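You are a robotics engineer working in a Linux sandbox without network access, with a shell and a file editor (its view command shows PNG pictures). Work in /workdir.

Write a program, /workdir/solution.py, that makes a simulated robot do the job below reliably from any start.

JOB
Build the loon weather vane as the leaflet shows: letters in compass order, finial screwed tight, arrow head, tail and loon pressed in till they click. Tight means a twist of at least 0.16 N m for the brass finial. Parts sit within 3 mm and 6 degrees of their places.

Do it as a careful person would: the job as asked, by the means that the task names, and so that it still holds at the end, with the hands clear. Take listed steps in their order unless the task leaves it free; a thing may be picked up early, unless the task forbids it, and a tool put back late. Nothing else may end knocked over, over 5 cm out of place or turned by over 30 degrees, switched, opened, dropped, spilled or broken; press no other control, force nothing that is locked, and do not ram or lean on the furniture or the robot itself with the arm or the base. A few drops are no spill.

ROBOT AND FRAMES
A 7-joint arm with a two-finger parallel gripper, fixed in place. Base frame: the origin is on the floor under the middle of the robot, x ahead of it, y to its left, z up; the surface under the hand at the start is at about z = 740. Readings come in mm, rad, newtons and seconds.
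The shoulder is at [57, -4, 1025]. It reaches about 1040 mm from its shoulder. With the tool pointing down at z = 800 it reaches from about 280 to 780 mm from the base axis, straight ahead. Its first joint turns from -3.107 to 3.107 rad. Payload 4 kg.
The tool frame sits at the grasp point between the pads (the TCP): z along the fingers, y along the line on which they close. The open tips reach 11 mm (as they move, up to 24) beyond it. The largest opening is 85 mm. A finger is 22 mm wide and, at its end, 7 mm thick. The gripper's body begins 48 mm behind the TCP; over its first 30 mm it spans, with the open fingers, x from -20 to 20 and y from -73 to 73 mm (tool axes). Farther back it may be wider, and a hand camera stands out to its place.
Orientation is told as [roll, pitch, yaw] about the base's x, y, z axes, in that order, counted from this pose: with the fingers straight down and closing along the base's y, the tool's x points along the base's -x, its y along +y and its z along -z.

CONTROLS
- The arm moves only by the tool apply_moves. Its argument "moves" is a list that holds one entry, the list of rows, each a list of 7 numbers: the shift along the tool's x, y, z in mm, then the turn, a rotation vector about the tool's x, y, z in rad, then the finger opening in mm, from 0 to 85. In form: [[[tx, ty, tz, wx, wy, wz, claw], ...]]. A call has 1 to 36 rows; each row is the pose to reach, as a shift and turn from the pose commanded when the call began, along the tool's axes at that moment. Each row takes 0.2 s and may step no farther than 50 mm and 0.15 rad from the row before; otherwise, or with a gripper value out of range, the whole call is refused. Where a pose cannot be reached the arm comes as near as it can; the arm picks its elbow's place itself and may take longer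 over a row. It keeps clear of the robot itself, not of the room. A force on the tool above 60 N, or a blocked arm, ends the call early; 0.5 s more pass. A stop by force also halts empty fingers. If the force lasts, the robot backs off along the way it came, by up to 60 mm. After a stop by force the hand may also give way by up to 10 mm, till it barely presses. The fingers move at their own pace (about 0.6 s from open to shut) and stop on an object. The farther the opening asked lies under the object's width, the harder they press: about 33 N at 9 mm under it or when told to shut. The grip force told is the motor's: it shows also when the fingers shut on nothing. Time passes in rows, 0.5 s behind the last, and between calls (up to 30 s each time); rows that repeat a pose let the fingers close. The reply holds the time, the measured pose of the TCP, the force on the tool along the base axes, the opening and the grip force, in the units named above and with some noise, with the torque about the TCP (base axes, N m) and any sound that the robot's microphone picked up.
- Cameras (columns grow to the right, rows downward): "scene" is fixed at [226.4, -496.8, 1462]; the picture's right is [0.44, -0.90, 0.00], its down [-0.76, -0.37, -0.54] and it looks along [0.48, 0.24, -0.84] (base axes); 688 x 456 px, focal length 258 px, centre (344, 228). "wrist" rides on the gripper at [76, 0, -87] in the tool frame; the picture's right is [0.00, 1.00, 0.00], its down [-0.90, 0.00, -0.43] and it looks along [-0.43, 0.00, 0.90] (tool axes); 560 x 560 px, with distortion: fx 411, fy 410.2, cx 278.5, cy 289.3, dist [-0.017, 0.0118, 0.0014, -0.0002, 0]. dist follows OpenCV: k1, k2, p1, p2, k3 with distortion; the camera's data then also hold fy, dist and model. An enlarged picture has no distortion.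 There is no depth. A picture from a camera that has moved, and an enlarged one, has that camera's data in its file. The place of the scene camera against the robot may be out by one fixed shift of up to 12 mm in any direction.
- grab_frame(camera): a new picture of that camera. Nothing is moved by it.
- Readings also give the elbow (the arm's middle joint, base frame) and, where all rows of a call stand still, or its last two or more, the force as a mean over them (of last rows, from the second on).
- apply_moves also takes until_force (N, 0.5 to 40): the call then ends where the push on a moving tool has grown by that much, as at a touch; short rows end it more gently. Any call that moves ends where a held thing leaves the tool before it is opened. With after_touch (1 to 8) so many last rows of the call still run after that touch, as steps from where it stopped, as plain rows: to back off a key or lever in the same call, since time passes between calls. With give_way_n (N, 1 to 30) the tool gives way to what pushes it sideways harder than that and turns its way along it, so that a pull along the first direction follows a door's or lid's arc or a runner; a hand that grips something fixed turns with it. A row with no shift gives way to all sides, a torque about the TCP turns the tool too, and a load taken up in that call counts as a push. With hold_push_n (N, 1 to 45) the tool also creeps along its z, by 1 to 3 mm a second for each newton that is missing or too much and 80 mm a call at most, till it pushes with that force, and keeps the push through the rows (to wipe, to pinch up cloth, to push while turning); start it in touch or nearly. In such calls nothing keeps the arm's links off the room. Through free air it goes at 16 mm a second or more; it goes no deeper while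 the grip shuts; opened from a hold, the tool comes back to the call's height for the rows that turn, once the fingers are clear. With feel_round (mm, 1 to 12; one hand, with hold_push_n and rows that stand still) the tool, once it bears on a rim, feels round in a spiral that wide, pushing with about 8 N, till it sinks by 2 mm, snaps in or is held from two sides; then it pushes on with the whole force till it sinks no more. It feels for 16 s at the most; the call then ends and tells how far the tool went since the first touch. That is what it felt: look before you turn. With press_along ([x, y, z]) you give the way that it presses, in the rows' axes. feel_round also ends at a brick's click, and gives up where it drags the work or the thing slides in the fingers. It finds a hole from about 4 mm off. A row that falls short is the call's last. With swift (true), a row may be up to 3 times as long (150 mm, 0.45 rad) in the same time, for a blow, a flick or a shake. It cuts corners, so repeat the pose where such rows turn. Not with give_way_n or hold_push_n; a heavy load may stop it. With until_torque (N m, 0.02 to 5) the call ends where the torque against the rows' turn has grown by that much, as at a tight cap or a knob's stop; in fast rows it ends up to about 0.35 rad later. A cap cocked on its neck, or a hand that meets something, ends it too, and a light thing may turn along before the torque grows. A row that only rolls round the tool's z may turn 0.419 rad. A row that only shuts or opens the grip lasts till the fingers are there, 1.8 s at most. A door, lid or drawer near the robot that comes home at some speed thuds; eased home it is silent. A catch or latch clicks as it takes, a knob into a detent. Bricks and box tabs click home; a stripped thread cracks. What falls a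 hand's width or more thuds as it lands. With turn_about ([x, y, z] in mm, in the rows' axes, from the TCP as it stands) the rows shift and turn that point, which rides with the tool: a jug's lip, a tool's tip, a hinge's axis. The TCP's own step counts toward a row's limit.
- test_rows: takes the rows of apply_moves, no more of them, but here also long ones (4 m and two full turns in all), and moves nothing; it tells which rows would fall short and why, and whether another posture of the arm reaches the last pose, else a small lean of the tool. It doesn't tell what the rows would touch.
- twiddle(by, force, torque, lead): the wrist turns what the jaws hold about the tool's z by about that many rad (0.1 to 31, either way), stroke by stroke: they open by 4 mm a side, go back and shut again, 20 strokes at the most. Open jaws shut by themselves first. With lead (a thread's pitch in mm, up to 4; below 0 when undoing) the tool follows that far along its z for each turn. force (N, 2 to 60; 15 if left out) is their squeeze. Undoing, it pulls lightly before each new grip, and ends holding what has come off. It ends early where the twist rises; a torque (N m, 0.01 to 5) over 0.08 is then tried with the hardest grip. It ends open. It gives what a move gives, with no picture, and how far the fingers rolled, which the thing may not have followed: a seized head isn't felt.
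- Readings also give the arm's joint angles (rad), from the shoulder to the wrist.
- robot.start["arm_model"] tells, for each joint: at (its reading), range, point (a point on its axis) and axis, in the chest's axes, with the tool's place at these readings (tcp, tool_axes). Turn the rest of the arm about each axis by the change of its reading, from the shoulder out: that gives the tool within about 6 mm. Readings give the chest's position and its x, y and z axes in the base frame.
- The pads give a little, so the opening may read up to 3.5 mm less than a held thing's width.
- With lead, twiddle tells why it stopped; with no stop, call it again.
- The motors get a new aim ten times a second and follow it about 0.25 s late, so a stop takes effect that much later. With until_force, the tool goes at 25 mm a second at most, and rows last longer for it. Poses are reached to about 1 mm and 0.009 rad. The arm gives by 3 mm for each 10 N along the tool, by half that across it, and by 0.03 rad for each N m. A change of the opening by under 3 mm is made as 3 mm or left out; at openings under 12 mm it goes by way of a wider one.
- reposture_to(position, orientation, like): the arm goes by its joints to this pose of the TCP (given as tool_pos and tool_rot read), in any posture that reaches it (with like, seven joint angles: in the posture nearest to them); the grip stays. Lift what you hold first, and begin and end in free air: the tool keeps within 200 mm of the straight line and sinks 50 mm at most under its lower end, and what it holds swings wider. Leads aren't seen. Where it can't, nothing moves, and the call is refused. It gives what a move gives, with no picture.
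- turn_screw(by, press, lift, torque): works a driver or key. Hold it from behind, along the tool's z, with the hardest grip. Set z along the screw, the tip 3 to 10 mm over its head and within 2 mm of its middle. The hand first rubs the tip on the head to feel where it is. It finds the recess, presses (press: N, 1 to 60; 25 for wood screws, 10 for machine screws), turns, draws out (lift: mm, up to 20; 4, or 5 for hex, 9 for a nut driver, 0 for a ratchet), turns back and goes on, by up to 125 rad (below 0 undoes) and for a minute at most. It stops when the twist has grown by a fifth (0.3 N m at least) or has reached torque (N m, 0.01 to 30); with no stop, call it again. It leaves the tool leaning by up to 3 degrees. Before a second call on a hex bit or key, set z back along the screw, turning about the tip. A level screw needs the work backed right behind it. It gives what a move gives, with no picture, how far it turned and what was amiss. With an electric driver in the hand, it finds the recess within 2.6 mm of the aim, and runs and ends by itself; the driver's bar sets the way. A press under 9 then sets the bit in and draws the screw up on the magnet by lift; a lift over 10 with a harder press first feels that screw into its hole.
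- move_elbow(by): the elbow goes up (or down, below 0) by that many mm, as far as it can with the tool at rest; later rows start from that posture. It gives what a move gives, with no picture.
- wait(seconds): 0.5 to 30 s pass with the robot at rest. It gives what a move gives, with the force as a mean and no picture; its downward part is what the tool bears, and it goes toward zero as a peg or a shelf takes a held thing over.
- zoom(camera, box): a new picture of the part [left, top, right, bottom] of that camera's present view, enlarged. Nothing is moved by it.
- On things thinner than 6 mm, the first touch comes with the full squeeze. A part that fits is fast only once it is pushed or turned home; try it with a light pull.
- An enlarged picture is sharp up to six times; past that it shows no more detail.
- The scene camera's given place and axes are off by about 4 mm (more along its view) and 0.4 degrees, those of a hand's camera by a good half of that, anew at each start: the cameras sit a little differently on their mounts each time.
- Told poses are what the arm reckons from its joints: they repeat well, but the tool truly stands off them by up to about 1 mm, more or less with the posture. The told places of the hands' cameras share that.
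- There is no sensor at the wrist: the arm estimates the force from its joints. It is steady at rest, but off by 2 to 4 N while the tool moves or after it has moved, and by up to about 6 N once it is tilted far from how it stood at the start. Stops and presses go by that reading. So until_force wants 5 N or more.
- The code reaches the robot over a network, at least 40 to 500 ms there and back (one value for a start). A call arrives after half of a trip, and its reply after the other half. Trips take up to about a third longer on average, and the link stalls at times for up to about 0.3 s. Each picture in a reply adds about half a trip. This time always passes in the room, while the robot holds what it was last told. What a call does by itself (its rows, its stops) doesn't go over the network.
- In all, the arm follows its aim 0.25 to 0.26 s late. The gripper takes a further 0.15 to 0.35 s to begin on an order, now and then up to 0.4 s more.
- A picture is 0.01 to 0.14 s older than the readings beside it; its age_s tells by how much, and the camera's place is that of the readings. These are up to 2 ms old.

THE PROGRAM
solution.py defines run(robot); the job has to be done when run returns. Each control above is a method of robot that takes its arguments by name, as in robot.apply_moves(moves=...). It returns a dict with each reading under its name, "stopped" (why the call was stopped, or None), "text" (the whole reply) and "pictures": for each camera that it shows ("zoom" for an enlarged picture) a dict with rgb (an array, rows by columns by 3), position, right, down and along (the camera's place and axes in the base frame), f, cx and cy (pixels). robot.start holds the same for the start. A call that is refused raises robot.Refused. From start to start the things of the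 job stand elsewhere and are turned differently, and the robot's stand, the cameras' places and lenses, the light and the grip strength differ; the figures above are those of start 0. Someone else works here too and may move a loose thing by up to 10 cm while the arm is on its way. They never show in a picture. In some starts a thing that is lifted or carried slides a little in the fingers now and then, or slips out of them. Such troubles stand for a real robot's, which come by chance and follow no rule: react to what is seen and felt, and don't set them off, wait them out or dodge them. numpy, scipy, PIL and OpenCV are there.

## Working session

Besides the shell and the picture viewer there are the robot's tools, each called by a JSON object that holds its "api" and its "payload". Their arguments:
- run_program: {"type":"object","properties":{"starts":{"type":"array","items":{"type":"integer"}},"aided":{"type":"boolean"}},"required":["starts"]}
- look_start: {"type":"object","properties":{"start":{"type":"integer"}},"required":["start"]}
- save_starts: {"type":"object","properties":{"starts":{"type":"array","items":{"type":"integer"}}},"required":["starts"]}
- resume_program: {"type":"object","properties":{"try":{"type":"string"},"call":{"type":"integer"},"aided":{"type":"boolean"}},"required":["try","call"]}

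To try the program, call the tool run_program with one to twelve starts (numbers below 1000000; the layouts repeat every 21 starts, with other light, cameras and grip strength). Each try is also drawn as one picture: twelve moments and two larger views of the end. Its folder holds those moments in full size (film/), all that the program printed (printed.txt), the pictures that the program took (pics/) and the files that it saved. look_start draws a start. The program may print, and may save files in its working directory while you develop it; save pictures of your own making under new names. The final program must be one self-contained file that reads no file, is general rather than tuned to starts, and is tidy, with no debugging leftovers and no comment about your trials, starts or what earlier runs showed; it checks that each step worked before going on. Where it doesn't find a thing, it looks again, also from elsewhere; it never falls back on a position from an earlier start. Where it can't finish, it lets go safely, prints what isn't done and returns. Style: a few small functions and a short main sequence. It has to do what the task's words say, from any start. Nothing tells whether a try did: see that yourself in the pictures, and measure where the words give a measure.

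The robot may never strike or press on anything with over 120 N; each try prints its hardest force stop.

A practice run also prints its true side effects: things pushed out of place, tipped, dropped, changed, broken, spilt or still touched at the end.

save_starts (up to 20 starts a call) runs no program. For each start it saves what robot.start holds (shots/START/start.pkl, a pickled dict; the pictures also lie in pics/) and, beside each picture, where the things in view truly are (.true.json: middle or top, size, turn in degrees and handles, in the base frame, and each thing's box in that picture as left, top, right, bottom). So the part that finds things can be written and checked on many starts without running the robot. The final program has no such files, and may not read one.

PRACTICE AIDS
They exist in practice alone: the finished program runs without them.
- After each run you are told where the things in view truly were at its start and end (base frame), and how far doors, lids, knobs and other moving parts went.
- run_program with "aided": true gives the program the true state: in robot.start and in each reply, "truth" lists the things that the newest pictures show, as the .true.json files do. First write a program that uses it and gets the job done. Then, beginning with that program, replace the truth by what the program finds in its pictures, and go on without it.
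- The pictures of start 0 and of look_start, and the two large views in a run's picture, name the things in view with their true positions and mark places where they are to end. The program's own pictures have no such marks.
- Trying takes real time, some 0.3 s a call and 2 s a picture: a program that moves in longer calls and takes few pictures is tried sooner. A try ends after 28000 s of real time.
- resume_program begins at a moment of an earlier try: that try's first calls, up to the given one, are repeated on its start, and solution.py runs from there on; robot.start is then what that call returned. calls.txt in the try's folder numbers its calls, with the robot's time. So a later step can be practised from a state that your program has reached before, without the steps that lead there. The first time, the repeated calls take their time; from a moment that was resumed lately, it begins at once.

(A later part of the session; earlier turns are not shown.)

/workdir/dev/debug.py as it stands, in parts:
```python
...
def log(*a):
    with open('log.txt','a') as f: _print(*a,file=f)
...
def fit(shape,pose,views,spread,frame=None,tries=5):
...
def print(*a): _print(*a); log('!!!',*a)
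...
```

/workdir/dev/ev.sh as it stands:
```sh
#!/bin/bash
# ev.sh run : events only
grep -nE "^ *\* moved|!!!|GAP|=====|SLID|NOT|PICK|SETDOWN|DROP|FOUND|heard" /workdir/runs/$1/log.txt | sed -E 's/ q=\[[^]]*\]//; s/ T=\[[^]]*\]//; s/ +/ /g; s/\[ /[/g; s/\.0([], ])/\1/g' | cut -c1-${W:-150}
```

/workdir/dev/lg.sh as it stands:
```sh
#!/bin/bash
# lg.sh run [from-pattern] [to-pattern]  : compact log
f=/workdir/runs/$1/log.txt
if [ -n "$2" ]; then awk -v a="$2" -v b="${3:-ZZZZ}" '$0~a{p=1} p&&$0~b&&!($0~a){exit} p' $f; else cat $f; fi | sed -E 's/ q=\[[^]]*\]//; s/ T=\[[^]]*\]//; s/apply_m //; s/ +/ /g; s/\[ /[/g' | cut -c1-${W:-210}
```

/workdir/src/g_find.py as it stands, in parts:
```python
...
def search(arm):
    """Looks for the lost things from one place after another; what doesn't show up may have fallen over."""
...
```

{"api": "run_program", "payload": {"starts": [1,3,19,10,4,5,6,7], "aided": true}}

```text
start 1: the program did not end by itself; ended at 27 s after 42 calls; force stops 0; side effects: none; picture: runs/024_start1/film.png
truly, at the start (base frame, mm): weather vane mast middle [600.0, 229.0, 858.0], turned -78.0 degrees; large copper ball middle [752.0, 313.0, 765.0], turned 86.0 degrees; compass cross middle [680.0, 522.0, 750.0], turned -23.0 degrees; north letter middle [456.0, 409.0, 780.0], turned -93.0 degrees; east letter middle [463.0, 549.0, 780.0], turned -93.0 degrees; south letter middle [452.0, 339.0, 780.0], turned -93.0 degrees; west letter middle [459.0, 479.0, 781.0], turned -93.0 degrees; small copper ball middle [446.0, 131.0, 758.0], turned 43.0 degrees; long brass sleeve middle [490.0, 76.0, 761.0], turned -117.0 degrees; arrow shaft middle [739.0, -110.0, 754.0], turned -59.0 degrees; white bearing ring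 middle [453.0, -81.0, 744.0], turned 87.0 degrees; brass finial middle [494.0, 625.0, 754.0], turned -69.0 degrees; arrow head middle [600.0, -174.0, 777.0], turned -87.0 degrees; loon figure middle [593.0, -62.0, 804.0], turned -87.0 degrees; arrow tail middle [586.0, 52.0, 776.0], turned -87.0 degrees; letter holder middle [457.0, 444.0, 752.0], turned -93.0 degrees
truly, at the end (base frame, mm): weather vane mast middle [600.0, 229.0, 858.0], turned -78.0 degrees; large copper ball middle [752.0, 313.0, 765.0], turned 86.0 degrees; compass cross middle [680.0, 522.0, 750.0], turned -23.0 degrees; north letter middle [456.0, 409.0, 780.0], turned -93.0 degrees; east letter middle [463.0, 549.0, 780.0], turned -93.0 degrees; south letter middle [452.0, 339.0, 780.0], turned -93.0 degrees; west letter middle [459.0, 479.0, 781.0], turned -93.0 degrees; small copper ball middle [446.0, 131.0, 758.0], turned 43.0 degrees; long brass sleeve middle [490.0, 76.0, 761.0], turned -117.0 degrees; arrow shaft middle [739.0, -110.0, 754.0], turned -59.0 degrees; white bearing ring middle [453.0, -81.0, 744.0], turned 87.0 degrees; arrow head middle [600.0, -174.0, 777.0], turned -87.0 degrees; loon figure middle [593.0, -62.0, 804.0], turned -87.0 degrees; arrow tail middle [586.0, 52.0, 776.0], turned -87.0 degrees

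start 3: the program ran to its end; ended at 1437 s after 709 calls; force stops 0; side effects: none; picture: runs/024_start3/film.png
truly, at the start (base frame, mm): weather vane mast middle [583.0, 379.0, 858.0], turned -142.0 degrees; large copper ball middle [391.0, 202.0, 765.0], turned -66.0 degrees; compass cross middle [594.0, 688.0, 750.0], turned 13.0 degrees; north letter middle [354.0, 480.0, 780.0], turned -83.0 degrees; east letter middle [338.0, 619.0, 780.0], turned -83.0 degrees; south letter middle [363.0, 410.0, 780.0], turned -83.0 degrees; west letter middle [346.0, 549.0, 781.0], turned -83.0 degrees; small copper ball middle [590.0, 219.0, 758.0], turned 0.0 degrees; long brass sleeve middle [420.0, 56.0, 761.0], turned 71.0 degrees; arrow shaft middle [620.0, -38.0, 754.0], turned 76.0 degrees; white bearing ring middle [381.0, -63.0, 744.0], turned -128.0 degrees; brass finial middle [325.0, 727.0, 754.0], turned -21.0 degrees; arrow head middle [474.0, -40.0, 777.0], turned -99.0 degrees; loon figure middle [491.0, 70.0, 804.0], turned -99.0 degrees; arrow tail middle [509.0, 183.0, 776.0], turned -99.0 degrees; ornament holder middle [492.0, 76.0, 763.0], turned -99.0 degrees
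truly, at the end (base frame, mm): weather vane mast middle [583.0, 379.0, 858.0], turned -142.0 degrees; large copper ball middle [584.0, 379.0, 805.0], turned -28.0 degrees; compass cross middle [583.0, 379.0, 841.0], turned -52.0 degrees; north letter middle [643.0, 302.0, 866.0], turned -52.0 degrees; east letter middle [506.0, 319.0, 866.0], turned -142.0 degrees; south letter middle [523.0, 457.0, 866.0], turned -52.0 degrees; west letter middle [661.0, 440.0, 867.0], turned -142.0 degrees; small copper ball middle [583.0, 380.0, 869.0], turned -158.0 degrees; long brass sleeve middle [583.0, 380.0, 907.0], turned -161.0 degrees; arrow shaft middle [583.0, 380.0, 941.0], turned -142.0 degrees; white bearing ring middle [584.0, 379.0, 960.0], turned 150.0 degrees; brass finial middle [583.0, 379.0, 989.0], turned 10.0 degrees; arrow head middle [459.0, 282.0, 939.0], turned -142.0 degrees; loon figure middle [523.0, 333.0, 966.0], turned -142.0 degrees; arrow tail middle [712.0, 480.0, 938.0], turned -143.0 degrees; ornament holder middle [492.0, 75.0, 763.0], turned -99.0 degrees
Setback: the shaft isn't where it was
Setback: the shaft isn't where it was
Setback: can't bring the tail to its place as it is held
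Setback: can't bring the tail to its place as it is held
Setback: the shaft isn't where it was
Setback: the shaft isn't where it was
The weather vane is built.

start 19: the program ran to its end; ended at 1356 s after 628 calls; force stops 0; side effects: none; picture: runs/024_start19/film.png
truly, at the start (base frame, mm): weather vane mast middle [615.0, -344.0, 858.0], turned 28.0 degrees; large copper ball middle [352.0, -388.0, 765.0], turned -156.0 degrees; compass cross middle [770.0, -172.0, 750.0], turned -43.0 degrees; north letter middle [646.0, -58.0, 780.0], turned -133.0 degrees; east letter middle [742.0, 44.0, 780.0], turned -133.0 degrees; south letter middle [598.0, -109.0, 780.0], turned -133.0 degrees; west letter middle [694.0, -7.0, 781.0], turned -133.0 degrees; small copper ball middle [540.0, -157.0, 758.0], turned 121.0 degrees; long brass sleeve middle [273.0, -499.0, 761.0], turned -180.0 degrees; arrow shaft middle [540.0, -704.0, 754.0], turned -164.0 degrees; white bearing ring middle [221.0, -509.0, 744.0], turned -50.0 degrees; brass finial middle [893.0, 7.0, 754.0], turned 39.0 degrees; arrow head middle [244.0, -620.0, 777.0], turned -140.0 degrees; loon figure middle [329.0, -548.0, 804.0], turned -140.0 degrees; arrow tail middle [417.0, -475.0, 776.0], turned -140.0 degrees; ornament holder middle [334.0, -544.0, 763.0], turned -140.0 degrees
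truly, at the end (base frame, mm): weather vane mast middle [615.0, -344.0, 858.0], turned 28.0 degrees; large copper ball middle [615.0, -344.0, 805.0], turned 27.0 degrees; compass cross middle [615.0, -343.0, 841.0], turned -152.0 degrees; north letter middle [529.0, -390.0, 866.0], turned -152.0 degrees; east letter middle [569.0, -257.0, 866.0], turned 118.0 degrees; south letter middle [702.0, -297.0, 866.0], turned -152.0 degrees; west letter middle [662.0, -430.0, 867.0], turned 118.0 degrees; small copper ball middle [615.0, -344.0, 869.0], turned -78.0 degrees; long brass sleeve middle [615.0, -343.0, 907.0], turned -136.0 degrees; arrow shaft middle [615.0, -343.0, 941.0], turned 117.0 degrees; white bearing ring middle [615.0, -344.0, 960.0], turned -94.0 degrees; brass finial middle [615.0, -344.0, 989.0], turned 62.0 degrees; arrow head middle [543.0, -203.0, 939.0], turned 118.0 degrees; loon figure middle [581.0, -276.0, 966.0], turned 116.0 degrees; arrow tail middle [689.0, -489.0, 938.0], turned 117.0 degrees
Setback: the finial isn't where it was
Setback: the shaft isn't where it was
The weather vane is built.

start 10: the program ran to its end; ended at 1347 s after 654 calls; force stops 0; side effects: none; picture: runs/024_start10/film.png
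truly, at the start (base frame, mm): weather vane mast middle [668.0, -127.0, 858.0], turned 63.0 degrees; large copper ball middle [515.0, 10.0, 765.0], turned 102.0 degrees; compass cross middle [868.0, 32.0, 750.0], turned 141.0 degrees; north letter middle [714.0, 170.0, 780.0], turned -135.0 degrees; east letter middle [813.0, 269.0, 780.0], turned -135.0 degrees; south letter middle [665.0, 120.0, 780.0], turned -135.0 degrees; west letter middle [764.0, 220.0, 781.0], turned -135.0 degrees; small copper ball middle [447.0, -198.0, 758.0], turned -3.0 degrees; long brass sleeve middle [460.0, -91.0, 761.0], turned 9.0 degrees; arrow shaft middle [499.0, -461.0, 754.0], turned 41.0 degrees; white bearing ring middle [321.0, -245.0, 744.0], turned 28.0 degrees; brass finial middle [703.0, 250.0, 754.0], turned 161.0 degrees; arrow head middle [352.0, -384.0, 777.0], turned -135.0 degrees; loon figure middle [431.0, -305.0, 804.0], turned -135.0 degrees; arrow tail middle [512.0, -224.0, 776.0], turned -135.0 degrees; ornament holder middle [435.0, -300.0, 763.0], turned -135.0 degrees
truly, at the end (base frame, mm): weather vane mast middle [668.0, -127.0, 858.0], turned 63.0 degrees; large copper ball middle [668.0, -127.0, 805.0], turned 121.0 degrees; compass cross middle [668.0, -126.0, 841.0], turned -117.0 degrees; north letter middle [624.0, -214.0, 866.0], turned -117.0 degrees; east letter middle [581.0, -82.0, 866.0], turned 153.0 degrees; south letter middle [713.0, -39.0, 866.0], turned -117.0 degrees; west letter middle [756.0, -171.0, 867.0], turned 153.0 degrees; small copper ball middle [668.0, -127.0, 869.0], turned 151.0 degrees; long brass sleeve middle [669.0, -126.0, 907.0], turned 115.0 degrees; arrow shaft middle [669.0, -127.0, 941.0], turned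 153.0 degrees; white bearing ring middle [669.0, -127.0, 960.0], turned -140.0 degrees; brass finial middle [668.0, -127.0, 989.0], turned -177.0 degrees; arrow head middle [528.0, -54.0, 939.0], turned 152.0 degrees; loon figure middle [601.0, -92.0, 966.0], turned 153.0 degrees; arrow tail middle [814.0, -201.0, 938.0], turned 153.0 degrees
Setback: can't bring the E to its place as it is held
Setback: can't bring the E to its place as it is held
Setback: the E isn't where it was
Setback: the E slipped out of the fingers
Setback: the shaft slipped out of the fingers
The weather vane is built.

start 4: the program ran to its end; ended at 1399 s after 626 calls; force stops 0; side effects: none; picture: runs/024_start4/film.png
truly, at the start (base frame, mm): weather vane mast middle [543.0, 340.0, 858.0], turned 175.0 degrees; large copper ball middle [373.0, 319.0, 765.0], turned -155.0 degrees; compass cross middle [550.0, 567.0, 750.0], turned -176.0 degrees; north letter middle [334.0, 539.0, 780.0], turned -92.0 degrees; east letter middle [339.0, 679.0, 780.0], turned -92.0 degrees; south letter middle [331.0, 469.0, 780.0], turned -92.0 degrees; west letter middle [336.0, 609.0, 781.0], turned -92.0 degrees; small copper ball middle [312.0, 35.0, 758.0], turned 28.0 degrees; long brass sleeve middle [665.0, 324.0, 761.0], turned 7.0 degrees; arrow shaft middle [692.0, 36.0, 754.0], turned 38.0 degrees; white bearing ring middle [575.0, 201.0, 744.0], turned 162.0 degrees; brass finial middle [405.0, 851.0, 754.0], turned 33.0 degrees; arrow head middle [478.0, -92.0, 777.0], turned -87.0 degrees; loon figure middle [473.0, 19.0, 804.0], turned -87.0 degrees; arrow tail middle [467.0, 133.0, 776.0], turned -87.0 degrees; ornament holder middle [472.0, 25.0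, 763.0], turned -87.0 degrees
truly, at the end (base frame, mm): weather vane mast middle [543.0, 340.0, 858.0], turned 175.0 degrees; large copper ball middle [542.0, 340.0, 805.0], turned 170.0 degrees; compass cross middle [543.0, 340.0, 841.0], turned -95.0 degrees; north letter middle [535.0, 242.0, 866.0], turned -95.0 degrees; east letter middle [445.0, 348.0, 866.0], turned 175.0 degrees; south letter middle [551.0, 438.0, 866.0], turned -95.0 degrees; west letter middle [641.0, 332.0, 867.0], turned 175.0 degrees; small copper ball middle [543.0, 340.0, 869.0], turned 39.0 degrees; long brass sleeve middle [543.0, 339.0, 907.0], turned -104.0 degrees; arrow shaft middle [543.0, 339.0, 941.0], turned 174.0 degrees; white bearing ring middle [543.0, 339.0, 960.0], turned 77.0 degrees; brass finial middle [543.0, 340.0, 989.0], turned -174.0 degrees; arrow head middle [386.0, 356.0, 939.0], turned 174.0 degrees; loon figure middle [468.0, 347.0, 966.0], turned 174.0 degrees; arrow tail middle [706.0, 323.0, 938.0], turned 174.0 degrees
Setback: the cross isn't where it was
The weather vane is built.

start 5: the program ran to its end; ended at 1923 s after 1019 calls; force stops 0; side effects: none; picture: runs/024_start5/film.png
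truly, at the start (base frame, mm): weather vane mast middle [642.0, -297.0, 858.0], turned 49.0 degrees; large copper ball middle [238.0, -382.0, 765.0], turned -23.0 degrees; compass cross middle [824.0, -65.0, 750.0], turned -93.0 degrees; north letter middle [643.0, 29.0, 780.0], turned -135.0 degrees; east letter middle [742.0, 128.0, 780.0], turned -135.0 degrees; south letter middle [594.0, -21.0, 780.0], turned -135.0 degrees; west letter middle [693.0, 78.0, 781.0], turned -135.0 degrees; small copper ball middle [559.0, -103.0, 758.0], turned -175.0 degrees; long brass sleeve middle [512.0, -562.0, 761.0], turned 6.0 degrees; arrow shaft middle [456.0, -519.0, 754.0], turned 49.0 degrees; white bearing ring middle [255.0, -558.0, 744.0], turned 40.0 degrees; brass finial middle [725.0, 212.0, 754.0], turned 117.0 degrees; arrow head middle [322.0, -504.0, 777.0], turned -120.0 degrees; loon figure middle [378.0, -407.0, 804.0], turned -120.0 degrees; arrow tail middle [435.0, -308.0, 776.0], turned -120.0 degrees; letter holder middle [668.0, 53.0, 752.0], turned -135.0 degrees
truly, at the end (base frame, mm): weather vane mast middle [642.0, -297.0, 858.0], turned 49.0 degrees; large copper ball middle [642.0, -298.0, 805.0], turned -170.0 degrees; compass cross middle [642.0, -297.0, 841.0], turned -41.0 degrees; north letter middle [716.0, -361.0, 866.0], turned -41.0 degrees; east letter middle [578.0, -371.0, 866.0], turned -131.0 degrees; south letter middle [568.0, -232.0, 866.0], turned -41.0 degrees; west letter middle [706.0, -223.0, 867.0], turned -131.0 degrees; small copper ball middle [643.0, -297.0, 869.0], turned -28.0 degrees; long brass sleeve middle [642.0, -297.0, 907.0], turned 72.0 degrees; arrow shaft middle [642.0, -297.0, 941.0], turned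 -130.0 degrees; white bearing ring middle [642.0, -297.0, 960.0], turned 0.0 degrees; brass finial middle [642.0, -297.0, 989.0], turned 159.0 degrees; arrow head middle [540.0, -418.0, 939.0], turned -130.0 degrees; loon figure middle [593.0, -355.0, 966.0], turned -130.0 degrees; arrow tail middle [747.0, -172.0, 938.0], turned -130.0 degrees
Setback: the S slipped out of the fingers
Setback: can't find the S
Setback: can't find the S
Setback: can't find the S
Setback: the S isn't where it was
Setback: the sleeve slipped out of the fingers
The weather vane is built.

start 6: the program ran to its end; ended at 1206 s after 600 calls; force stops 0; side effects: none; picture: runs/024_start6/film.png
truly, at the start (base frame, mm): weather vane mast middle [657.0, -330.0, 858.0], turned -132.0 degrees; large copper ball middle [532.0, -254.0, 765.0], turned 62.0 degrees; compass cross middle [888.0, -147.0, 750.0], turned 65.0 degrees; north letter middle [631.0, -111.0, 780.0], turned -125.0 degrees; east letter middle [712.0, 3.0, 780.0], turned -125.0 degrees; south letter middle [591.0, -168.0, 780.0], turned -125.0 degrees; west letter middle [671.0, -54.0, 781.0], turned -125.0 degrees; small copper ball middle [680.0, -536.0, 758.0], turned -130.0 degrees; long brass sleeve middle [527.0, -401.0, 761.0], turned 22.0 degrees; arrow shaft middle [257.0, -599.0, 754.0], turned -136.0 degrees; white bearing ring middle [304.0, -440.0, 744.0], turned -15.0 degrees; brass finial middle [868.0, 94.0, 754.0], turned -85.0 degrees; arrow head middle [340.0, -604.0, 777.0], turned -157.0 degrees; loon figure middle [443.0, -560.0, 804.0], turned -157.0 degrees; arrow tail middle [548.0, -515.0, 776.0], turned -157.0 degrees; ornament holder middle [448.0, -557.0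, 763.0], turned -157.0 degrees
truly, at the end (base frame, mm): weather vane mast middle [657.0, -330.0, 858.0], turned -132.0 degrees; large copper ball middle [657.0, -331.0, 805.0], turned -86.0 degrees; compass cross middle [657.0, -330.0, 841.0], turned 138.0 degrees; north letter middle [730.0, -395.0, 866.0], turned -42.0 degrees; east letter middle [592.0, -404.0, 866.0], turned -132.0 degrees; south letter middle [583.0, -265.0, 866.0], turned -42.0 degrees; west letter middle [722.0, -257.0, 867.0], turned -132.0 degrees; small copper ball middle [657.0, -330.0, 869.0], turned -7.0 degrees; long brass sleeve middle [657.0, -331.0, 907.0], turned -34.0 degrees; arrow shaft middle [657.0, -330.0, 942.0], turned -131.0 degrees; white bearing ring middle [656.0, -331.0, 960.0], turned 87.0 degrees; brass finial middle [657.0, -330.0, 989.0], turned 150.0 degrees; arrow head middle [553.0, -450.0, 933.0], turned -131.0 degrees; loon figure middle [443.0, -560.0, 804.0], turned -157.0 degrees; arrow tail middle [548.0, -516.0, 776.0], turned -157.0 degrees; ornament holder middle [449.0, -558.0, 763.0], turned -157.0 degrees
Setback: can't bring the finial to its place as it is held
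Setback: can't bring the finial to its place as it is held
Setback: the shaft isn't where it was
Setback: the shaft isn't where it was
Setback: the shaft isn't where it was
Setback: the shaft isn't where it was
Not done: tail, loon

start 7: the program ran to its end; ended at 1417 s after 622 calls; force stops 0; side effects: none; picture: runs/024_start7/film.png
truly, at the start (base frame, mm): weather vane mast middle [448.0, 528.0, 858.0], turned -12.0 degrees; large copper ball middle [651.0, 456.0, 765.0], turned -155.0 degrees; compass cross middle [249.0, 820.0, 750.0], turned -161.0 degrees; north letter middle [219.0, 492.0, 780.0], turned -46.0 degrees; east letter middle [122.0, 593.0, 780.0], turned -46.0 degrees; south letter middle [268.0, 442.0, 780.0], turned -46.0 degrees; west letter middle [170.0, 543.0, 781.0], turned -46.0 degrees; small copper ball middle [479.0, 268.0, 758.0], turned -175.0 degrees; long brass sleeve middle [460.0, 330.0, 761.0], turned -119.0 degrees; arrow shaft middle [804.0, 309.0, 754.0], turned -105.0 degrees; white bearing ring middle [695.0, 48.0, 744.0], turned 58.0 degrees; brass finial middle [25.0, 711.0, 754.0], turned -82.0 degrees; arrow head middle [715.0, 154.0, 777.0], turned -42.0 degrees; loon figure middle [631.0, 228.0, 804.0], turned -42.0 degrees; arrow tail middle [546.0, 304.0, 776.0], turned -42.0 degrees; letter holder middle [195.0, 518.0, 752.0], turned -46.0 degrees
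truly, at the end (base frame, mm): weather vane mast middle [448.0, 528.0, 858.0], turned -12.0 degrees; large copper ball middle [448.0, 528.0, 805.0], turned -140.0 degrees; compass cross middle [448.0, 528.0, 841.0], turned 78.0 degrees; north letter middle [544.0, 508.0, 866.0], turned -12.0 degrees; east letter middle [428.0, 432.0, 866.0], turned -102.0 degrees; south letter middle [351.0, 548.0, 866.0], turned -12.0 degrees; west letter middle [467.0, 624.0, 867.0], turned -102.0 degrees; small copper ball middle [448.0, 527.0, 869.0], turned 68.0 degrees; long brass sleeve middle [447.0, 528.0, 907.0], turned 93.0 degrees; arrow shaft middle [448.0, 528.0, 942.0], turned -102.0 degrees; white bearing ring middle [448.0, 528.0, 960.0], turned -57.0 degrees; brass finial middle [448.0, 528.0, 989.0], turned -164.0 degrees; arrow head middle [416.0, 373.0, 933.0], turned -102.0 degrees; loon figure middle [631.0, 228.0, 804.0], turned -42.0 degrees; arrow tail middle [546.0, 304.0, 776.0], turned -41.0 degrees; ornament holder middle [627.0, 232.0, 763.0], turned -42.0 degrees
Setback: the large ball isn't where it was
Setback: the shaft isn't where it was
Setback: the shaft isn't where it was
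Setback: the shaft isn't where it was
Setback: the shaft isn't where it was
Not done: tail, loon
```

```bash
cd /workdir; free -m; cat runs/024_start1/printed.txt | tail -5; tail -5 runs/024_start1/log.txt | cut -c1-200; tail -3 runs/024_start1/calls.txt; ls runs/024_start1; dmesg 2>/dev/null | tail -5
```

```text
               total        used        free      shared  buff/cache   available
Mem:            3984         335        3676          13         192        3648
Swap:              0           0           0
  match S [(0.43, [462.0, 550.0, 780.0], -93), (0.42, [462.0, 547.0, 780.0], 87), (0.38, [456.0, 409.0, 781.0], 87)]
  match E [(0.46, [462.0, 549.0, 781.0], -93), (0.43, [463.0, 550.0, 781.0], 87), (0.39, [456.0, 409.0, 781.0], -93)]
  match N [(0.45, [456.0, 409.0, 781.0], -94), (0.41, [456.0, 410.0, 781.0], 87), (0.4, [463.0, 549.0, 780.0], -92)]
  match small ball [(0.42, [447.0, 131.0, 757.0], 0), (0.21, [760.0, 319.0, 757.0], -1), (0.09, [585.0, 73.0, 758.0], -1)]
  match sleeve [(0.46, [490.0, 76.0, 760.0], 0), (0.15, [487.0, 623.0, 760.0], 0), (0.13, [468.0, 558.0, 761.0], 1)]
40 26.2 s zoom
41 26.4 s zoom
42 26.7 s zoom
calls.txt
f001_other.jpg
f001_other.pkl
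film
film.png
log.txt
pics
printed.txt
solution.py
state_2_stock.pkl
```

```bash
cd /workdir && for r in 3 19 6 7; do echo == $r; grep -B1 "shaft isn't" runs/024_start$r/log.txt | grep fit | cut -c1-170; done; W=160 dev/lg.sh 024_start7 "===== tail" "===== stock" | tail -12
```

```text
== 3
  fit168 shaft q=0.27 d=[-0.54 -0.01 -0.01] w=[-0.03 -2.17  1.65] at=[582.59 379.28 941.31] yaw=-146.6 true=[583.0, 379.0, 942.0] -142.0 2
  fit173 shaft q=0.27 d=[-1.   -0.01 -0.01] w=[ 0.02 -2.15  1.59] at=[582.63 379.44 940.99] yaw=-146.6 true=[583.0, 379.0, 942.0] -142.0 2
  fit190 shaft q=0.00 d=[ 0. -0.  0.] w=[-0.02 -0.37 10.59] at=[582.77 380.11 941.  ] yaw=-131.6 true=[583.0, 379.0, 942.0] -142.0 2
  fit195 shaft q=0.45 d=[-0.64 -0.05  0.01] w=[ 0.11 -1.56  3.75] at=[582.85 378.87 941.01] yaw=-143.8 true=[583.0, 379.0, 942.0] -142.0 2
== 19
  fit196 shaft q=0.00 d=[ 0. -0.  0.] w=[-0.01 -0.19 10.84] at=[ 614.52 -344.04  941.35] yaw=128.2 true=[615.0, -344.0, 942.0] 118.0 2
== 6
  fit180 shaft q=0.17 d=[ 0.04 -0.02  0.  ] w=[ 0.04 -0.48 -9.93] at=[ 656.74 -330.48  941.56] yaw=-143.0 true=[657.0, -330.0, 942.0] -131.0 2
  fit183 shaft q=0.16 d=[ 0.11 -0.04  0.  ] w=[  0.06  -0.89 -10.21] at=[ 657.42 -330.77  941.  ] yaw=-141.3 true=[657.0, -330.0, 942.0] -131.0 2
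  fit191 shaft q=0.00 d=[0. 0. 0.] w=[  0.     0.   -10.39] at=[ 657.79 -331.07  941.  ] yaw=-141.6 true=[657.0, -330.0, 942.0] -131.0 2
  fit194 shaft q=0.00 d=[0. 0. 0.] w=[ 0.    0.   10.31] at=[ 657.55 -331.36  941.  ] yaw=-120.6 true=[657.0, -330.0, 942.0] -131.0 2
== 7
  fit174 shaft q=0.35 d=[0.12 0.05 0.01] w=[ 0.05 -2.95 -3.57] at=[447.64 527.21 942.01] yaw=-99.3 true=[448.0, 528.0, 942.0] -102.0 2
  fit177 shaft q=0.00 d=[ 0. -0.  0.] w=[ 0.    0.   10.34] at=[447.69 526.97 941.  ] yaw=-91.4 true=[448.0, 528.0, 942.0] -102.0 2
  fit185 shaft q=0.49 d=[-0.01  0.01  0.  ] w=[ 0.    1.02 -0.48] at=[446.72 527.12 941.  ] yaw=-102.0 true=[448.0, 528.0, 942.0] -102.0 2
  fit188 shaft q=0.00 d=[-0.  0.  0.] w=[0.03 0.41 8.69] at=[447.33 526.7  941.  ] yaw=-93.1 true=[448.0, 528.0, 942.0] -102.0 2
 fit172 shaft q=0.70 d=[0. -0.04 0. ] w=[-0.04 -0.08 6.3 ] at=[447.64 527.09 942. ] yaw=-95.7 true=[448.0, 528.0, 942.0] -102.0 2
#506 t=1235 n=5 p=[463. 683.7 999.8] F=[-0.5 -0.3 1.1] g=8.0/42.7 
 * in hand tail [-3.83 0.34 19.48] tilt=0 yaw=-96.0 belief=[-4.41 -0. 19.38]
 fit173 tail q=0.91 d=[-0.17 0.02 0. ] w=[0. -0.83 0. ] at=[463.6 689.22 980.71] yaw=-95.7 true=[464.0, 690.0, 981.0] -96.0 0
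#508 t=1238 n=6 p=[421.1 662.7 1019.7] F=[-0.6 0.3 0.6] g=8.0/43.3 
 * in hand tail [-3.79 0.24 19.38] tilt=0 yaw=-96.0 belief=[-4.41 -0. 19.38]
#510 t=1241 n=7 p=[500.8 655.1 1019. ] F=[-0.9 -0.5 0.3] g=8.0/42.4 
 * in hand tail [-4.35 -0.42 19.41] tilt=0 yaw=-96.0 belief=[-4.41 -0. 19.38]
#512 t=1243 n=6 p=[462.2 683.6 1000.5] F=[0.5 0.5 -0.8] g=8.0/43.0 
 * in hand tail [-3.62 0.13 19.26] tilt=0 yaw=-96.0 belief=[-4.41 -0. 19.38]
 fit174 shaft q=0.35 d=[0.12 0.05 0.01] w=[0.05 -2.95 -3.57] at=[447.64 527.21 942.01] yaw=-99.3 true=[448.0, 528.0, 942.0] -102.0 2
!!! Setback: the shaft isn't where it was
```

```bash
cd /workdir && python - <<'E'
import cv2,glob,numpy as np
fs=[glob.glob(f'runs/024_start{s}/f{n}_*.jpg')[0] for s,n in ((7,'185'),(3,'195'))]
cv2.imwrite('/tmp/m.png',cv2.resize(np.concatenate([cv2.imread(f) for f in fs]),None,fx=.8,fy=.8,interpolation=cv2.INTER_AREA))
E
for r in 3 19 10 4 5 6 7; do echo $r $(awk '/=====/{n=$2} /fit.* shaft q/&&(n=="head"||n=="tail"||n=="loon"){printf "%s%s ", substr(n,1,1), substr($3,3)}' runs/024_start$r/log.txt); done
```

```text
3 h0.84 h0.62 t0.56 t0.27 t0.60 t0.27 t0.94 t0.00 t0.58 t0.45 t0.82 t0.79 l0.76 l0.64 l0.82
19 h0.83 h0.74 t0.96 t0.78 t0.00 t0.55 t0.80 l0.67 l0.67 l0.65
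10 h0.81 h0.63 t0.95 t0.70 l0.89 l0.63 l0.72
4 h0.73 h0.78 h0.71 h0.81 h0.67 h0.76 h0.71 h0.78 h0.68 h0.80 t0.95 t0.70 l0.63 l0.61 l0.64
5 h0.83 h0.70 t0.84 t0.80 l0.77 l0.73 l0.56
6 h0.76 h0.70 t0.65 t0.52 t0.17 t0.16 t0.00 t0.00
7 h0.77 h0.61 t0.70 t0.35 t0.00 t0.49 t0.00Traceback (most recent call last):
  File "<stdin>", line 3, in <module>
ValueError: all the input array dimensions except for the concatenation axis must match exactly, but along dimension 1, the array at index 0 has size 560 and the array at index 1 has size 1120
```

View /tmp/m.png

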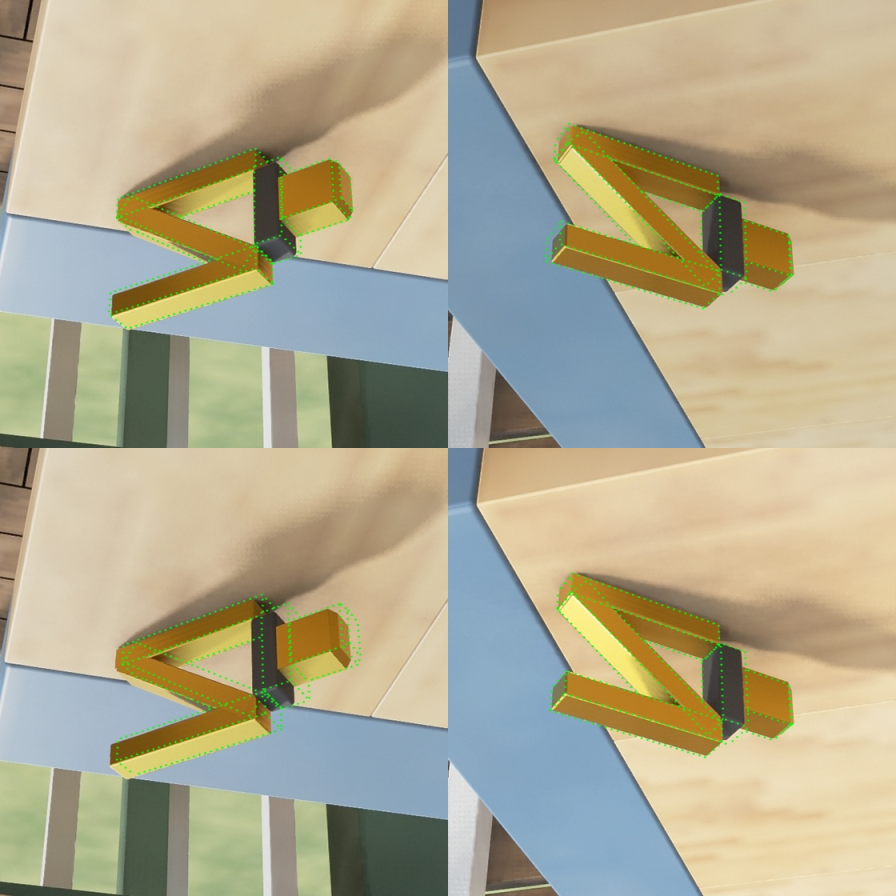

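```bash
cd /workdir && cat > dev/fm.py <<'E'
# fm.py run:fit ...  -> /tmp/m.png
import cv2,glob,sys,numpy as np
T=[]
for a in sys.argv[1:]:
    r,n=a.split(':'); im=cv2.imread(glob.glob(f'/workdir/runs/{r}/f{int(n):03d}_*.jpg')[0])
    for k in range(im.shape[1]//560):
        t=cv2.resize(im[:,560*k:560*k+560],(360,360),interpolation=cv2.INTER_AREA); cv2.putText(t,a[-9:],(4,14),0,.45,(0,0,255),1); T.append(t)
T+=[T[0]*0]*(-len(T)%3 if len(T)>3 else 0); cv2.imwrite('/tmp/m.png',np.concatenate([np.concatenate(T[i:i+3],1) for i in range(0,len(T),3)]))
E
python dev/fm.py 024_start7:185 024_start3:195 024_start7:172 024_start6:180; W=130 dev/ev.sh 024_start4 | awk '/===== head/{p=1} p' | head -30
```

```text
580:===== head cpu=236
581:PICK head cost=1.14 at=[26. 0. 7.97] w=8 lean=0
590: SLID d=[-4.67 -0.15 5.33] w=[0. -4.4 -0. ] belief=[-8.11 -0.15 21.24]
614: * moved ring [543, 340, 960] 78 0 -> [542, 340, 960] 78 2
617: GAP 4.3
619: * moved ring [542, 340, 960] 78 2 -> [543, 340, 960] 78 0
623: SLID d=[0.77 -0.02 -0.95] w=[0. 1.06 -0.01] belief=[-7.17 -0.17 20.44]
640: * moved ring [543, 340, 960] 78 0 -> [543, 340, 960] 78 2
643: GAP 4.9
645: * moved ring [543, 340, 960] 78 2 -> [543, 340, 960] 78 0
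665: * moved ring [543, 340, 960] 78 0 -> [543, 340, 960] 78 2
668: GAP 4.9
670: * moved ring [543, 340, 960] 78 2 -> [543, 340, 960] 78 0
690: * moved ring [543, 340, 960] 78 0 -> [543, 340, 960] 78 2
693: GAP 5.1
695: * moved ring [543, 340, 960] 78 2 -> [543, 340, 960] 78 0
719: * moved ring [543, 340, 960] 78 0 -> [542, 340, 960] 77 2
722: GAP -2.9
727:#554 t=1273 apply_m n=15 {'until_force': 18} p=[384.1 355.9 949.3] F=[0.1 0.2 2.7] g=8.2/42.4 stopped in row 13: the force on 
732:===== tail cpu=254
733:PICK tail cost=1.23 at=[-24.2 -0. 9.73] w=8 lean=15
763: * moved head [386, 356, 933] 174 2 -> [385, 356, 946] 174 2
765: GAP -4.1
766:#584 t=1327 apply_m n=13 {'until_force': 12} p=[700.8 323.9 948.5] F=[-2. 0. 13.] g=8.2/43 {'heard': 'snap'}
767: * moved shaft [543, 339, 942] 175 1 -> [543, 340, 942] 174 3
768: * moved head [385, 356, 946] 174 2 -> [385, 355, 948] 175 3
772: * moved head [385, 355, 948] 175 3 -> [385, 355, 945] 175 2
774:===== loon cpu=257
775:PICK loon cost=0.56 at=[0. 0. 33.] w=12 lean=0
805:#612 t=1380 apply_m n=13 {'until_force': 8} p=[468.8 347.6 979. ] F=[1.4 -0.8 0.6] g=12.1/42.9 stopped in row 11: the force on
```

View /tmp/m.png

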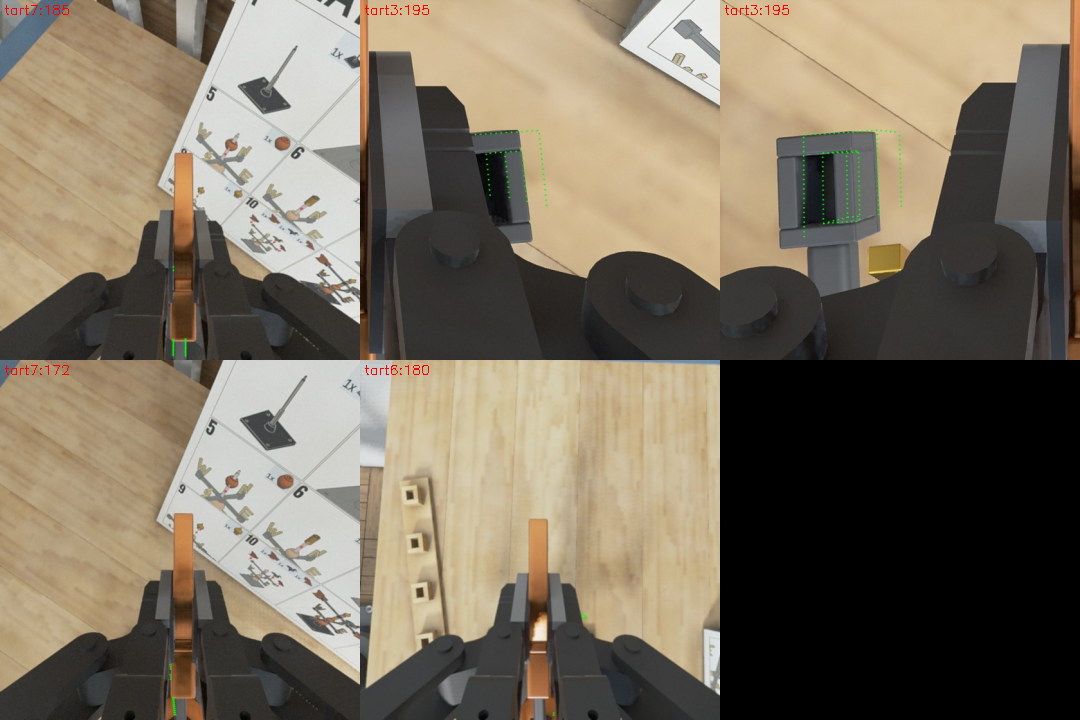

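```bash
cd /workdir && sed -n '588,591p;608,624p;718,731p' runs/024_start4/log.txt | sed -E 's/ q=\[[^]]*\]//; s/apply_m //; s/ +/ /g; s/\[ /[/g' | cut -c1-170; for r in 3 19 10 4 5 6 7; do echo $r $(awk '/=====/{n=$2} (n=="head"||n=="tail"||n=="loon"){ if(/GAP/) printf "%s%s ", substr(n,1,1), $2; if(/snap/){match($0,/until_force.: [0-9]+/); printf "snap%s ", substr($0,RSTART+13,RLENGTH-13)}}' runs/024_start$r/log.txt); done
```

```text
#457 t=1114 n=2 p=[478. -94.6 793.4] F=[0.1 0.5 0.1] T=[0. -0.1 0.3] g=8.2/43.5 
 fit157 head q=0.83 d=[-4.67 -0.15 5.33] w=[0. -4.4 -0. ] at=[477.74 -85.61 772.52] yaw=-87.4 true=[478.0, -92.0, 777.0] -87.0 2
 SLID d=[-4.67 -0.15 5.33] w=[0. -4.4 -0. ] belief=[-8.11 -0.15 21.24]
#459 t=1117 n=6 p=[477.5 -94.5 828.2] F=[1.1 0. -0.7] T=[-0.03 -0.09 0.04] g=8.2/42.9 
 fit161 shaft q=0.78 d=[-1.39 0.04 0.01] w=[0.09 0.32 0.35] at=[544.05 339.24 941.53] yaw=174.4 true=[543.0, 339.0, 941.0] 175.0 0
 fit162 head q=0.95 d=[1.22 -0.04 -1.14] w=[0. 0.62 -0.01] at=[385.31 355.17 986.96] yaw=174.5 true=[380.0, 356.0, 991.0] 175.0 5
#474 t=1144 n=4 p=[381.2 355.4 1000.3] F=[2. -1.8 -1. ] T=[0.23 0.12 0.04] g=8.2/42.3 
 * in hand head [-1.21 -0.45 16.25] tilt=5 yaw=174.0 belief=[-8.11 -0.15 21.24]
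#475 t=1145 n=4 p=[380.5 355.7 1000.1] F=[2. -1.6 -1.6] T=[0.24 0.12 0. ] g=8.2/42.9 
#476 t=1149 n=19 {'until_force': 8} p=[380.7 355.7 965.5] F=[0.2 -1. 0.8] T=[0.21 -0.21 0.28] g=8.2/42.7 stopped in row 15: the force on the tool changed by as much as wa
 * moved ring [543.0, 340.0, 960.0] 78.0 0 -> [542.0, 340.0, 960.0] 78.0 2
#477 t=1151 wait n=0 {'seconds': 0.6} p=[380.9 354.8 965.6] F=[0.4 -1.1 1.5] T=[0.09 -0.25 0.11] g=8.2/43.1 
 fit163 head q=0.93 d=[2.42 -0.11 -2.41] w=[-0. 0.87 -0. ] at=[384.92 354.09 946.28] yaw=174.5 true=[381.0, 355.0, 949.0] 175.0 5
 GAP 4.3
#479 t=1155 n=12 {'until_force': 20} p=[380.4 354.6 1006.8] F=[0.8 1.4 -0.8] T=[-0.13 -0.02 0.04] g=8.2/43.0 
 * moved ring [542.0, 340.0, 960.0] 78.0 2 -> [543.0, 340.0, 960.0] 78.0 0
 * in hand head [-0.87 0.41 16.78] tilt=5 yaw=175.0 belief=[-8.11 -0.15 21.24]
#480 t=1156 n=4 p=[380.9 355.1 1028.6] F=[1.4 -0.2 -0.6] T=[0.2 -0.02 0.2 ] g=8.2/42.8 
 fit164 head q=0.96 d=[0.77 -0.02 -0.95] w=[0. 1.06 -0.01] at=[386.41 354.33 1007.66] yaw=174.5 true=[381.0, 355.0, 1012.0] 175.0 5
 SLID d=[0.77 -0.02 -0.95] w=[0. 1.06 -0.01] belief=[-7.17 -0.17 20.44]
 fit165 shaft q=0.71 d=[-0.94 0.25 0.34] w=[-0.01 -1.28 -0.36] at=[543.58 339.08 941.86] yaw=174.1 true=[543.0, 340.0, 941.0] 175.0 0
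#548 t=1262 n=19 {'until_force': 8} p=[384.8 354.4 957.2] F=[-0.3 -0.1 -0.1] T=[0.07 -0.28 0.11] g=8.2/42.6 stopped in row 18: the force on the tool changed by as much as
 * moved ring [543.0, 340.0, 960.0] 78.0 0 -> [542.0, 340.0, 960.0] 77.0 2
#549 t=1263 wait n=0 {'seconds': 0.6} p=[384.8 354.3 957.1] F=[-0.1 -0.2 0.1] T=[0.07 -0.3 0.12] g=8.2/42.6 
 fit187 head q=0.93 d=[-0.18 0.01 0.14] w=[0. -0.52 -0.01] at=[391.21 353.57 936.25] yaw=174.8 true=[385.0, 354.0, 941.0] 175.0 3
 GAP -2.9
#551 t=1267 n=13 {'until_force': 12} p=[384.5 354.6 953.9] F=[1.4 -0.2 0.4] T=[-0.11 -0.03 0.11] g=8.2/43.0 stopped in row 9: the force on the tool changed by as much as 
 * in hand head [-1.05 0.41 15.87] tilt=2 yaw=175.0 belief=[-7.17 -0.17 20.44]
#552 t=1268 wait n=0 {'seconds': 0.6} p=[384.7 354.5 955.1] F=[3.7 1.1 0.5] T=[-0.19 0.09 0.06] g=8.2/42.4 
#553 t=1270 n=4 p=[384.7 354.5 955.4] F=[1.4 0.1 0.2] T=[-0.16 -0.01 0.11] g=8.2/42.6 
#554 t=1273 n=15 {'until_force': 18} p=[384.1 355.9 949.3] F=[0.1 0.2 2.7] T=[-0.01 -0.23 0. ] g=8.2/42.4 stopped in row 13: the force on the tool changed by as much as w
#555 t=1274 wait n=0 {'seconds': 0.6} p=[384.1 356. 949.4] F=[-0.3 0.3 2.5] T=[-0.02 -0.23 -0.01] g=8.2/43.2 
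#556 t=1276 n=4 p=[384.1 355.9 949.7] F=[1.2 -0.2 0.5] T=[0. 0.02 -0.02] g=8.2/42.9 
#557 t=1278 n=2 p=[384.2 355.9 949.6] F=[0.9 1.3 -1.5] T=[-0.12 -0.06 0.01] g=16.8/0.1 
#558 t=1280 n=6 p=[386.1 355.8 989.5] F=[0.6 -0.1 -1.3] T=[0.16 -0.11 0.11] g=16.8/0.1 
3 h-4.5 snap 12 t-5.0 t-4.9 t-5.1 t-3.8 snap 12 snap 8 l-1.1
19 h-7.6 snap 12 t9.5 t-7.1 snap 18 snap 8 l-1.0
10 h-5.0 snap 12 t-4.1 snap 12 snap 8 l-1.5
4 h4.3 h4.9 h4.9 h5.1 h-2.9 snap 18 t-4.1 snap 12 snap 8 l-1.7
5 h-4.2 snap 12 t-4.1 snap 12 snap 8 l-1.1
6 h-4.4 snap 12 t8.6 t-5.4 t-5.1
7 h-3.7 snap 12 t-5.0 t-5.0
```

```bash
cd /workdir && W=135 dev/ev.sh 024_start10 | awk '/===== E/{p=1} /===== N/{p=0} p' | grep -v "moved [SW] \|moved cross" | head -50; echo;  W=135 dev/ev.sh 024_start6 | awk '/===== finial/{p=1} /===== head/{p=0} p' | head -24
```

```text
247:===== E cpu=120
248:PICK E cost=1.15 at=[3.64 -0. 36.79] w=8 lean=22
257: SLID d=[-4.82 -0.04 2.39] w=[-0. -8.23 0. ] belief=[-10.44 -0.04 21.77]
260:!!! Setback: can't bring the E to its place as it is held
261:===== stock cpu=120
263:===== E cpu=120
264:!!! Setback: can't bring the E to its place as it is held
265:SETDOWN E [813.54 268.99 769. ] True
276: SLID d=[-2.55 -0.02 2.01] w=[-0. -0.56 -0. ] belief=[-13.08 -0.06 23.68]
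277: GAP 2.8
279: * moved E [817, 272, 795] -136 8 -> [869, 327, 746] -56 91
281: * moved E [869, 327, 746] -56 91 -> [871, 326, 744] -55 91
283:===== stock cpu=122
285:===== E cpu=122
286:PICK E cost=1.54 at=[3.64 0. 36.79] w=8 lean=-22
290:!!! Setback: the E isn't where it was
291:===== stock cpu=122
296:===== find_lost ['E'] fallen {'E'} cpu=125
338: FOUND {'E': [870.1, 325.8, 744.5]} left []
339:===== E cpu=139
340:PICK E cost=6.12 at=[-0. -20.69 37.21] w=34 lean=53
352:SETDOWN E [539.78 31.21 744.5 ] False
360: GAP -0.4
363:PICK E cost=5.82 at=[-0. -21.27 46.04] w=34 lean=60
375:SETDOWN E [813.54 268.99 769. ] True
380:!!! Setback: the E slipped out of the fingers
381:===== stock cpu=148
386:===== find_lost ['E'] fallen {'E'} cpu=151
414: FOUND {'E': [619.8, 140.4, 744.5]} left []
415:===== E cpu=161
416:PICK E cost=4.76 at=[0. 19.76 51.44] w=34 lean=45
449: GAP -5.2
452: * moved E [581, -81, 861] 153 0 -> [581, -82, 866] 153 0

468:===== finial cpu=178
469:PICK finial cost=3.20 at=[4.62 11.16 23. ] w=46 lean=0
480:SETDOWN finial [445.34 -381.9 753.7 ] False
484: SLID d=[-0.86 -0.06 1.97] w=[-0.02 1.75 0.02] belief=[-0.81 -0.06 14.01]
490: GAP 0.0
492: * moved finial [448, -405, 754] 6 90 -> [446, -406, 754] 2 91
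494:PICK finial cost=1.35 at=[-13.87 0. 26.74] w=27 lean=68
506:SETDOWN finial [447.25 -404.82 740. ] True
516: GAP -1.1
519:PICK finial cost=5.74 at=[-0.58 0. 27.48] w=27 lean=5
532: SLID d=[-1.11 0.01 9.3 ] w=[0. 2.71 -0. ] belief=[-1.35 0.01 14.03]
533:!!! Setback: can't bring the finial to its place as it is held
534:===== stock cpu=196
539:===== finial cpu=199
540:!!! Setback: can't bring the finial to its place as it is held
541:SETDOWN finial [447.25 -404.82 740. ] True
553: SLID d=[0.39 0. -0.28] w=[0. -1.41 0. ] belief=[-1.01 0.02 13.71]
554: GAP 0.7
556: * moved finial [447, -406, 763] -174 3 -> [446, -405, 763] -175 0
559:===== stock cpu=201
563:===== finial cpu=204
564:PICK finial cost=5.76 at=[-0.58 0. 27.48] w=27 lean=5
596: GAP 6.5
```

```bash
cd /workdir && cat > dev/y3.py <<'E'
import re,sys,glob,numpy as np
for f in sorted(sum([glob.glob(f'/workdir/runs/{a}/log.txt') for a in sys.argv[1:]],[])):
    L=open(f).read().split('\n'); out=[]; first=False
    for i,l in enumerate(L):
        if l.startswith('PICK'): pick=i; lifted=False
        if 'SLID' in l:
            m=re.search(r'fit(\d+) (.*?) q=([\d.]+) .*at=\[(.*?)\] yaw=(\S+) true=\[(.*?)\] (\S+) (\S+)',L[i-1])
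            if not m: continue
            v=list(map(float,re.findall(r'-?\d+\.\d*',l))); e=np.array(list(map(float,m[4].split())))-np.array(list(map(float,m[6].split(','))))
            hold='g=' in L[i-2] and 'n=2 ' in L[i-2]
            if np.linalg.norm(v[:3])>2 or np.linalg.norm(e)>2: out.append(f"  {m[1]} {m[2]} q={m[3]} {'HOLD' if hold else ''} d=({v[0]:.1f},{v[2]:.1f}) {v[4]:.0f}deg err={e.round(1)} tilt={m[8]}")
    print(f.split('/')[3]); print('\n'.join(out))
E
python dev/y3.py '02[2-4]_*' | grep -v '^$'; python dev/fm.py 024_start4:157 024_start10:84
```

```text
022_start0
022_start1
  095 N q=0.89  d=(-0.2,4.9) 0deg err=[0.4 0.3 1. ] tilt=0
  174 head q=0.83  d=(-0.3,1.3) -2deg err=[-0.   2.4 -0.5] tilt=2
022_start10
  065 W q=0.87  d=(0.1,2.1) 5deg err=[ 0.8 -0.6  0.8] tilt=4
  098 E q=0.84  d=(1.6,-1.4) 2deg err=[ 0.9 -1.2  1.5] tilt=0
  107 N q=0.82  d=(-0.1,5.0) -2deg err=[ 0.1  0.1 -1. ] tilt=4
022_start9
  074 S q=0.83  d=(-0.1,8.1) 3deg err=[ 0.3  0.7 -0.8] tilt=2
  137 finial q=0.89  d=(-0.3,-0.5) -0deg err=[ 0.5  0.  -2.2] tilt=1
  142 finial q=0.72  d=(0.1,4.1) -0deg err=[ 0.  -0.3  0. ] tilt=0
023_start0
023_start1
  068 W q=0.84  d=(0.1,3.2) 5deg err=[0.2 0.5 0.1] tilt=5
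023_start10
  128 shaft q=0.78  d=(0.1,2.0) -3deg err=[-0.1 -0.   0.1] tilt=4
  150 shaft q=0.82  d=(-1.0,2.0) 4deg err=[-0.3  0.3 -0.5] tilt=4
023_start18
  154 head q=0.89  d=(1.7,-2.0) -0deg err=[-0.4  0.4  2.5] tilt=1
023_start19
  374 N q=0.77  d=(-1.2,5.3) 3deg err=[ 0.3  0.9 -1.7] tilt=90
  377 N q=0.94  d=(-0.4,0.8) 1deg err=[ 1.4  0.6 -1.7] tilt=3
023_start3
  064 W q=0.80 HOLD d=(-2.2,0.8) -1deg err=[-0.2  2.  -2.3] tilt=0
  243 head q=0.84  d=(2.2,-3.8) -2deg err=[-0.5  0.4  3.6] tilt=0
024_start1
024_start10
  082 E q=0.80 HOLD d=(-4.8,2.4) -8deg err=[-3.8 -3.8 -4.3] tilt=0
  084 E q=0.92  d=(-2.5,2.0) -1deg err=[-4.7 -4.1 -6.7] tilt=8
024_start19
  051 large ball q=0.94  d=(0.5,0.8) 0deg err=[-0.4  0.1 -2.2] tilt=0
  123 shaft q=0.84 HOLD d=(-1.3,2.5) -0deg err=[-0.6  0.  -2.8] tilt=0
  141 finial q=0.83 HOLD d=(-1.3,1.9) 0deg err=[-1.6 -0.5 -2.6] tilt=91
  185 head q=0.91  d=(-2.2,2.6) -1deg err=[-0.8  0.8 -2.1] tilt=0
  191 tail q=0.87  d=(-1.6,2.0) -7deg err=[-1.5  1.8 -1.7] tilt=0
  203 tail q=0.87  d=(1.3,0.5) 9deg err=[ 0.4 -2.3 -0.6] tilt=2
024_start3
  180 tail q=0.88  d=(0.6,-1.4) 1deg err=[0.3 0.7 1.9] tilt=0
024_start4
  138 finial q=0.82 HOLD d=(-1.6,2.2) -1deg err=[ 0.4 -0.  -2.9] tilt=91
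  157 head q=0.83 HOLD d=(-4.7,5.3) -4deg err=[-0.3  6.4 -4.5] tilt=2
  164 head q=0.96  d=(0.8,-0.9) 1deg err=[ 5.4 -0.7 -4.3] tilt=5
024_start5
  508 S q=0.64  d=(-4.3,1.1) 17deg err=[-4.  -3.3 -6.8] tilt=97
  509 S q=0.86  d=(-0.2,3.2) -18deg err=[-4.7 -4.9 -2.7] tilt=114
  550 S q=0.86  d=(-2.4,3.2) -1deg err=[-1.2  2.  -3.1] tilt=0
  620 shaft q=0.77  d=(0.3,2.3) -4deg err=[ 0.2 -0.2 -0.2] tilt=3
  661 tail q=0.88  d=(-1.2,2.7) -3deg err=[-0.2  0.2 -0.3] tilt=2
024_start6
  047 large ball q=0.85  d=(-1.9,-1.0) 3deg err=[-0.1  0.8  0.8] tilt=4
  082 E q=0.64 HOLD d=(-2.1,0.3) -1deg err=[ 1.1  1.2 -0.8] tilt=0
  128 ring q=0.86  d=(-1.5,-1.9) 2deg err=[-0.2  0.  -0.3] tilt=2
  137 finial q=0.89  d=(-0.9,2.0) 2deg err=[-0.9  0.6 -0.1] tilt=90
  147 finial q=0.63  d=(-1.1,9.3) 3deg err=[ 0.9 -0.3  0.4] tilt=2
  182 tail q=0.88  d=(-1.3,2.3) -1deg err=[ 0.   0.4 -0.3] tilt=1
024_start7
```

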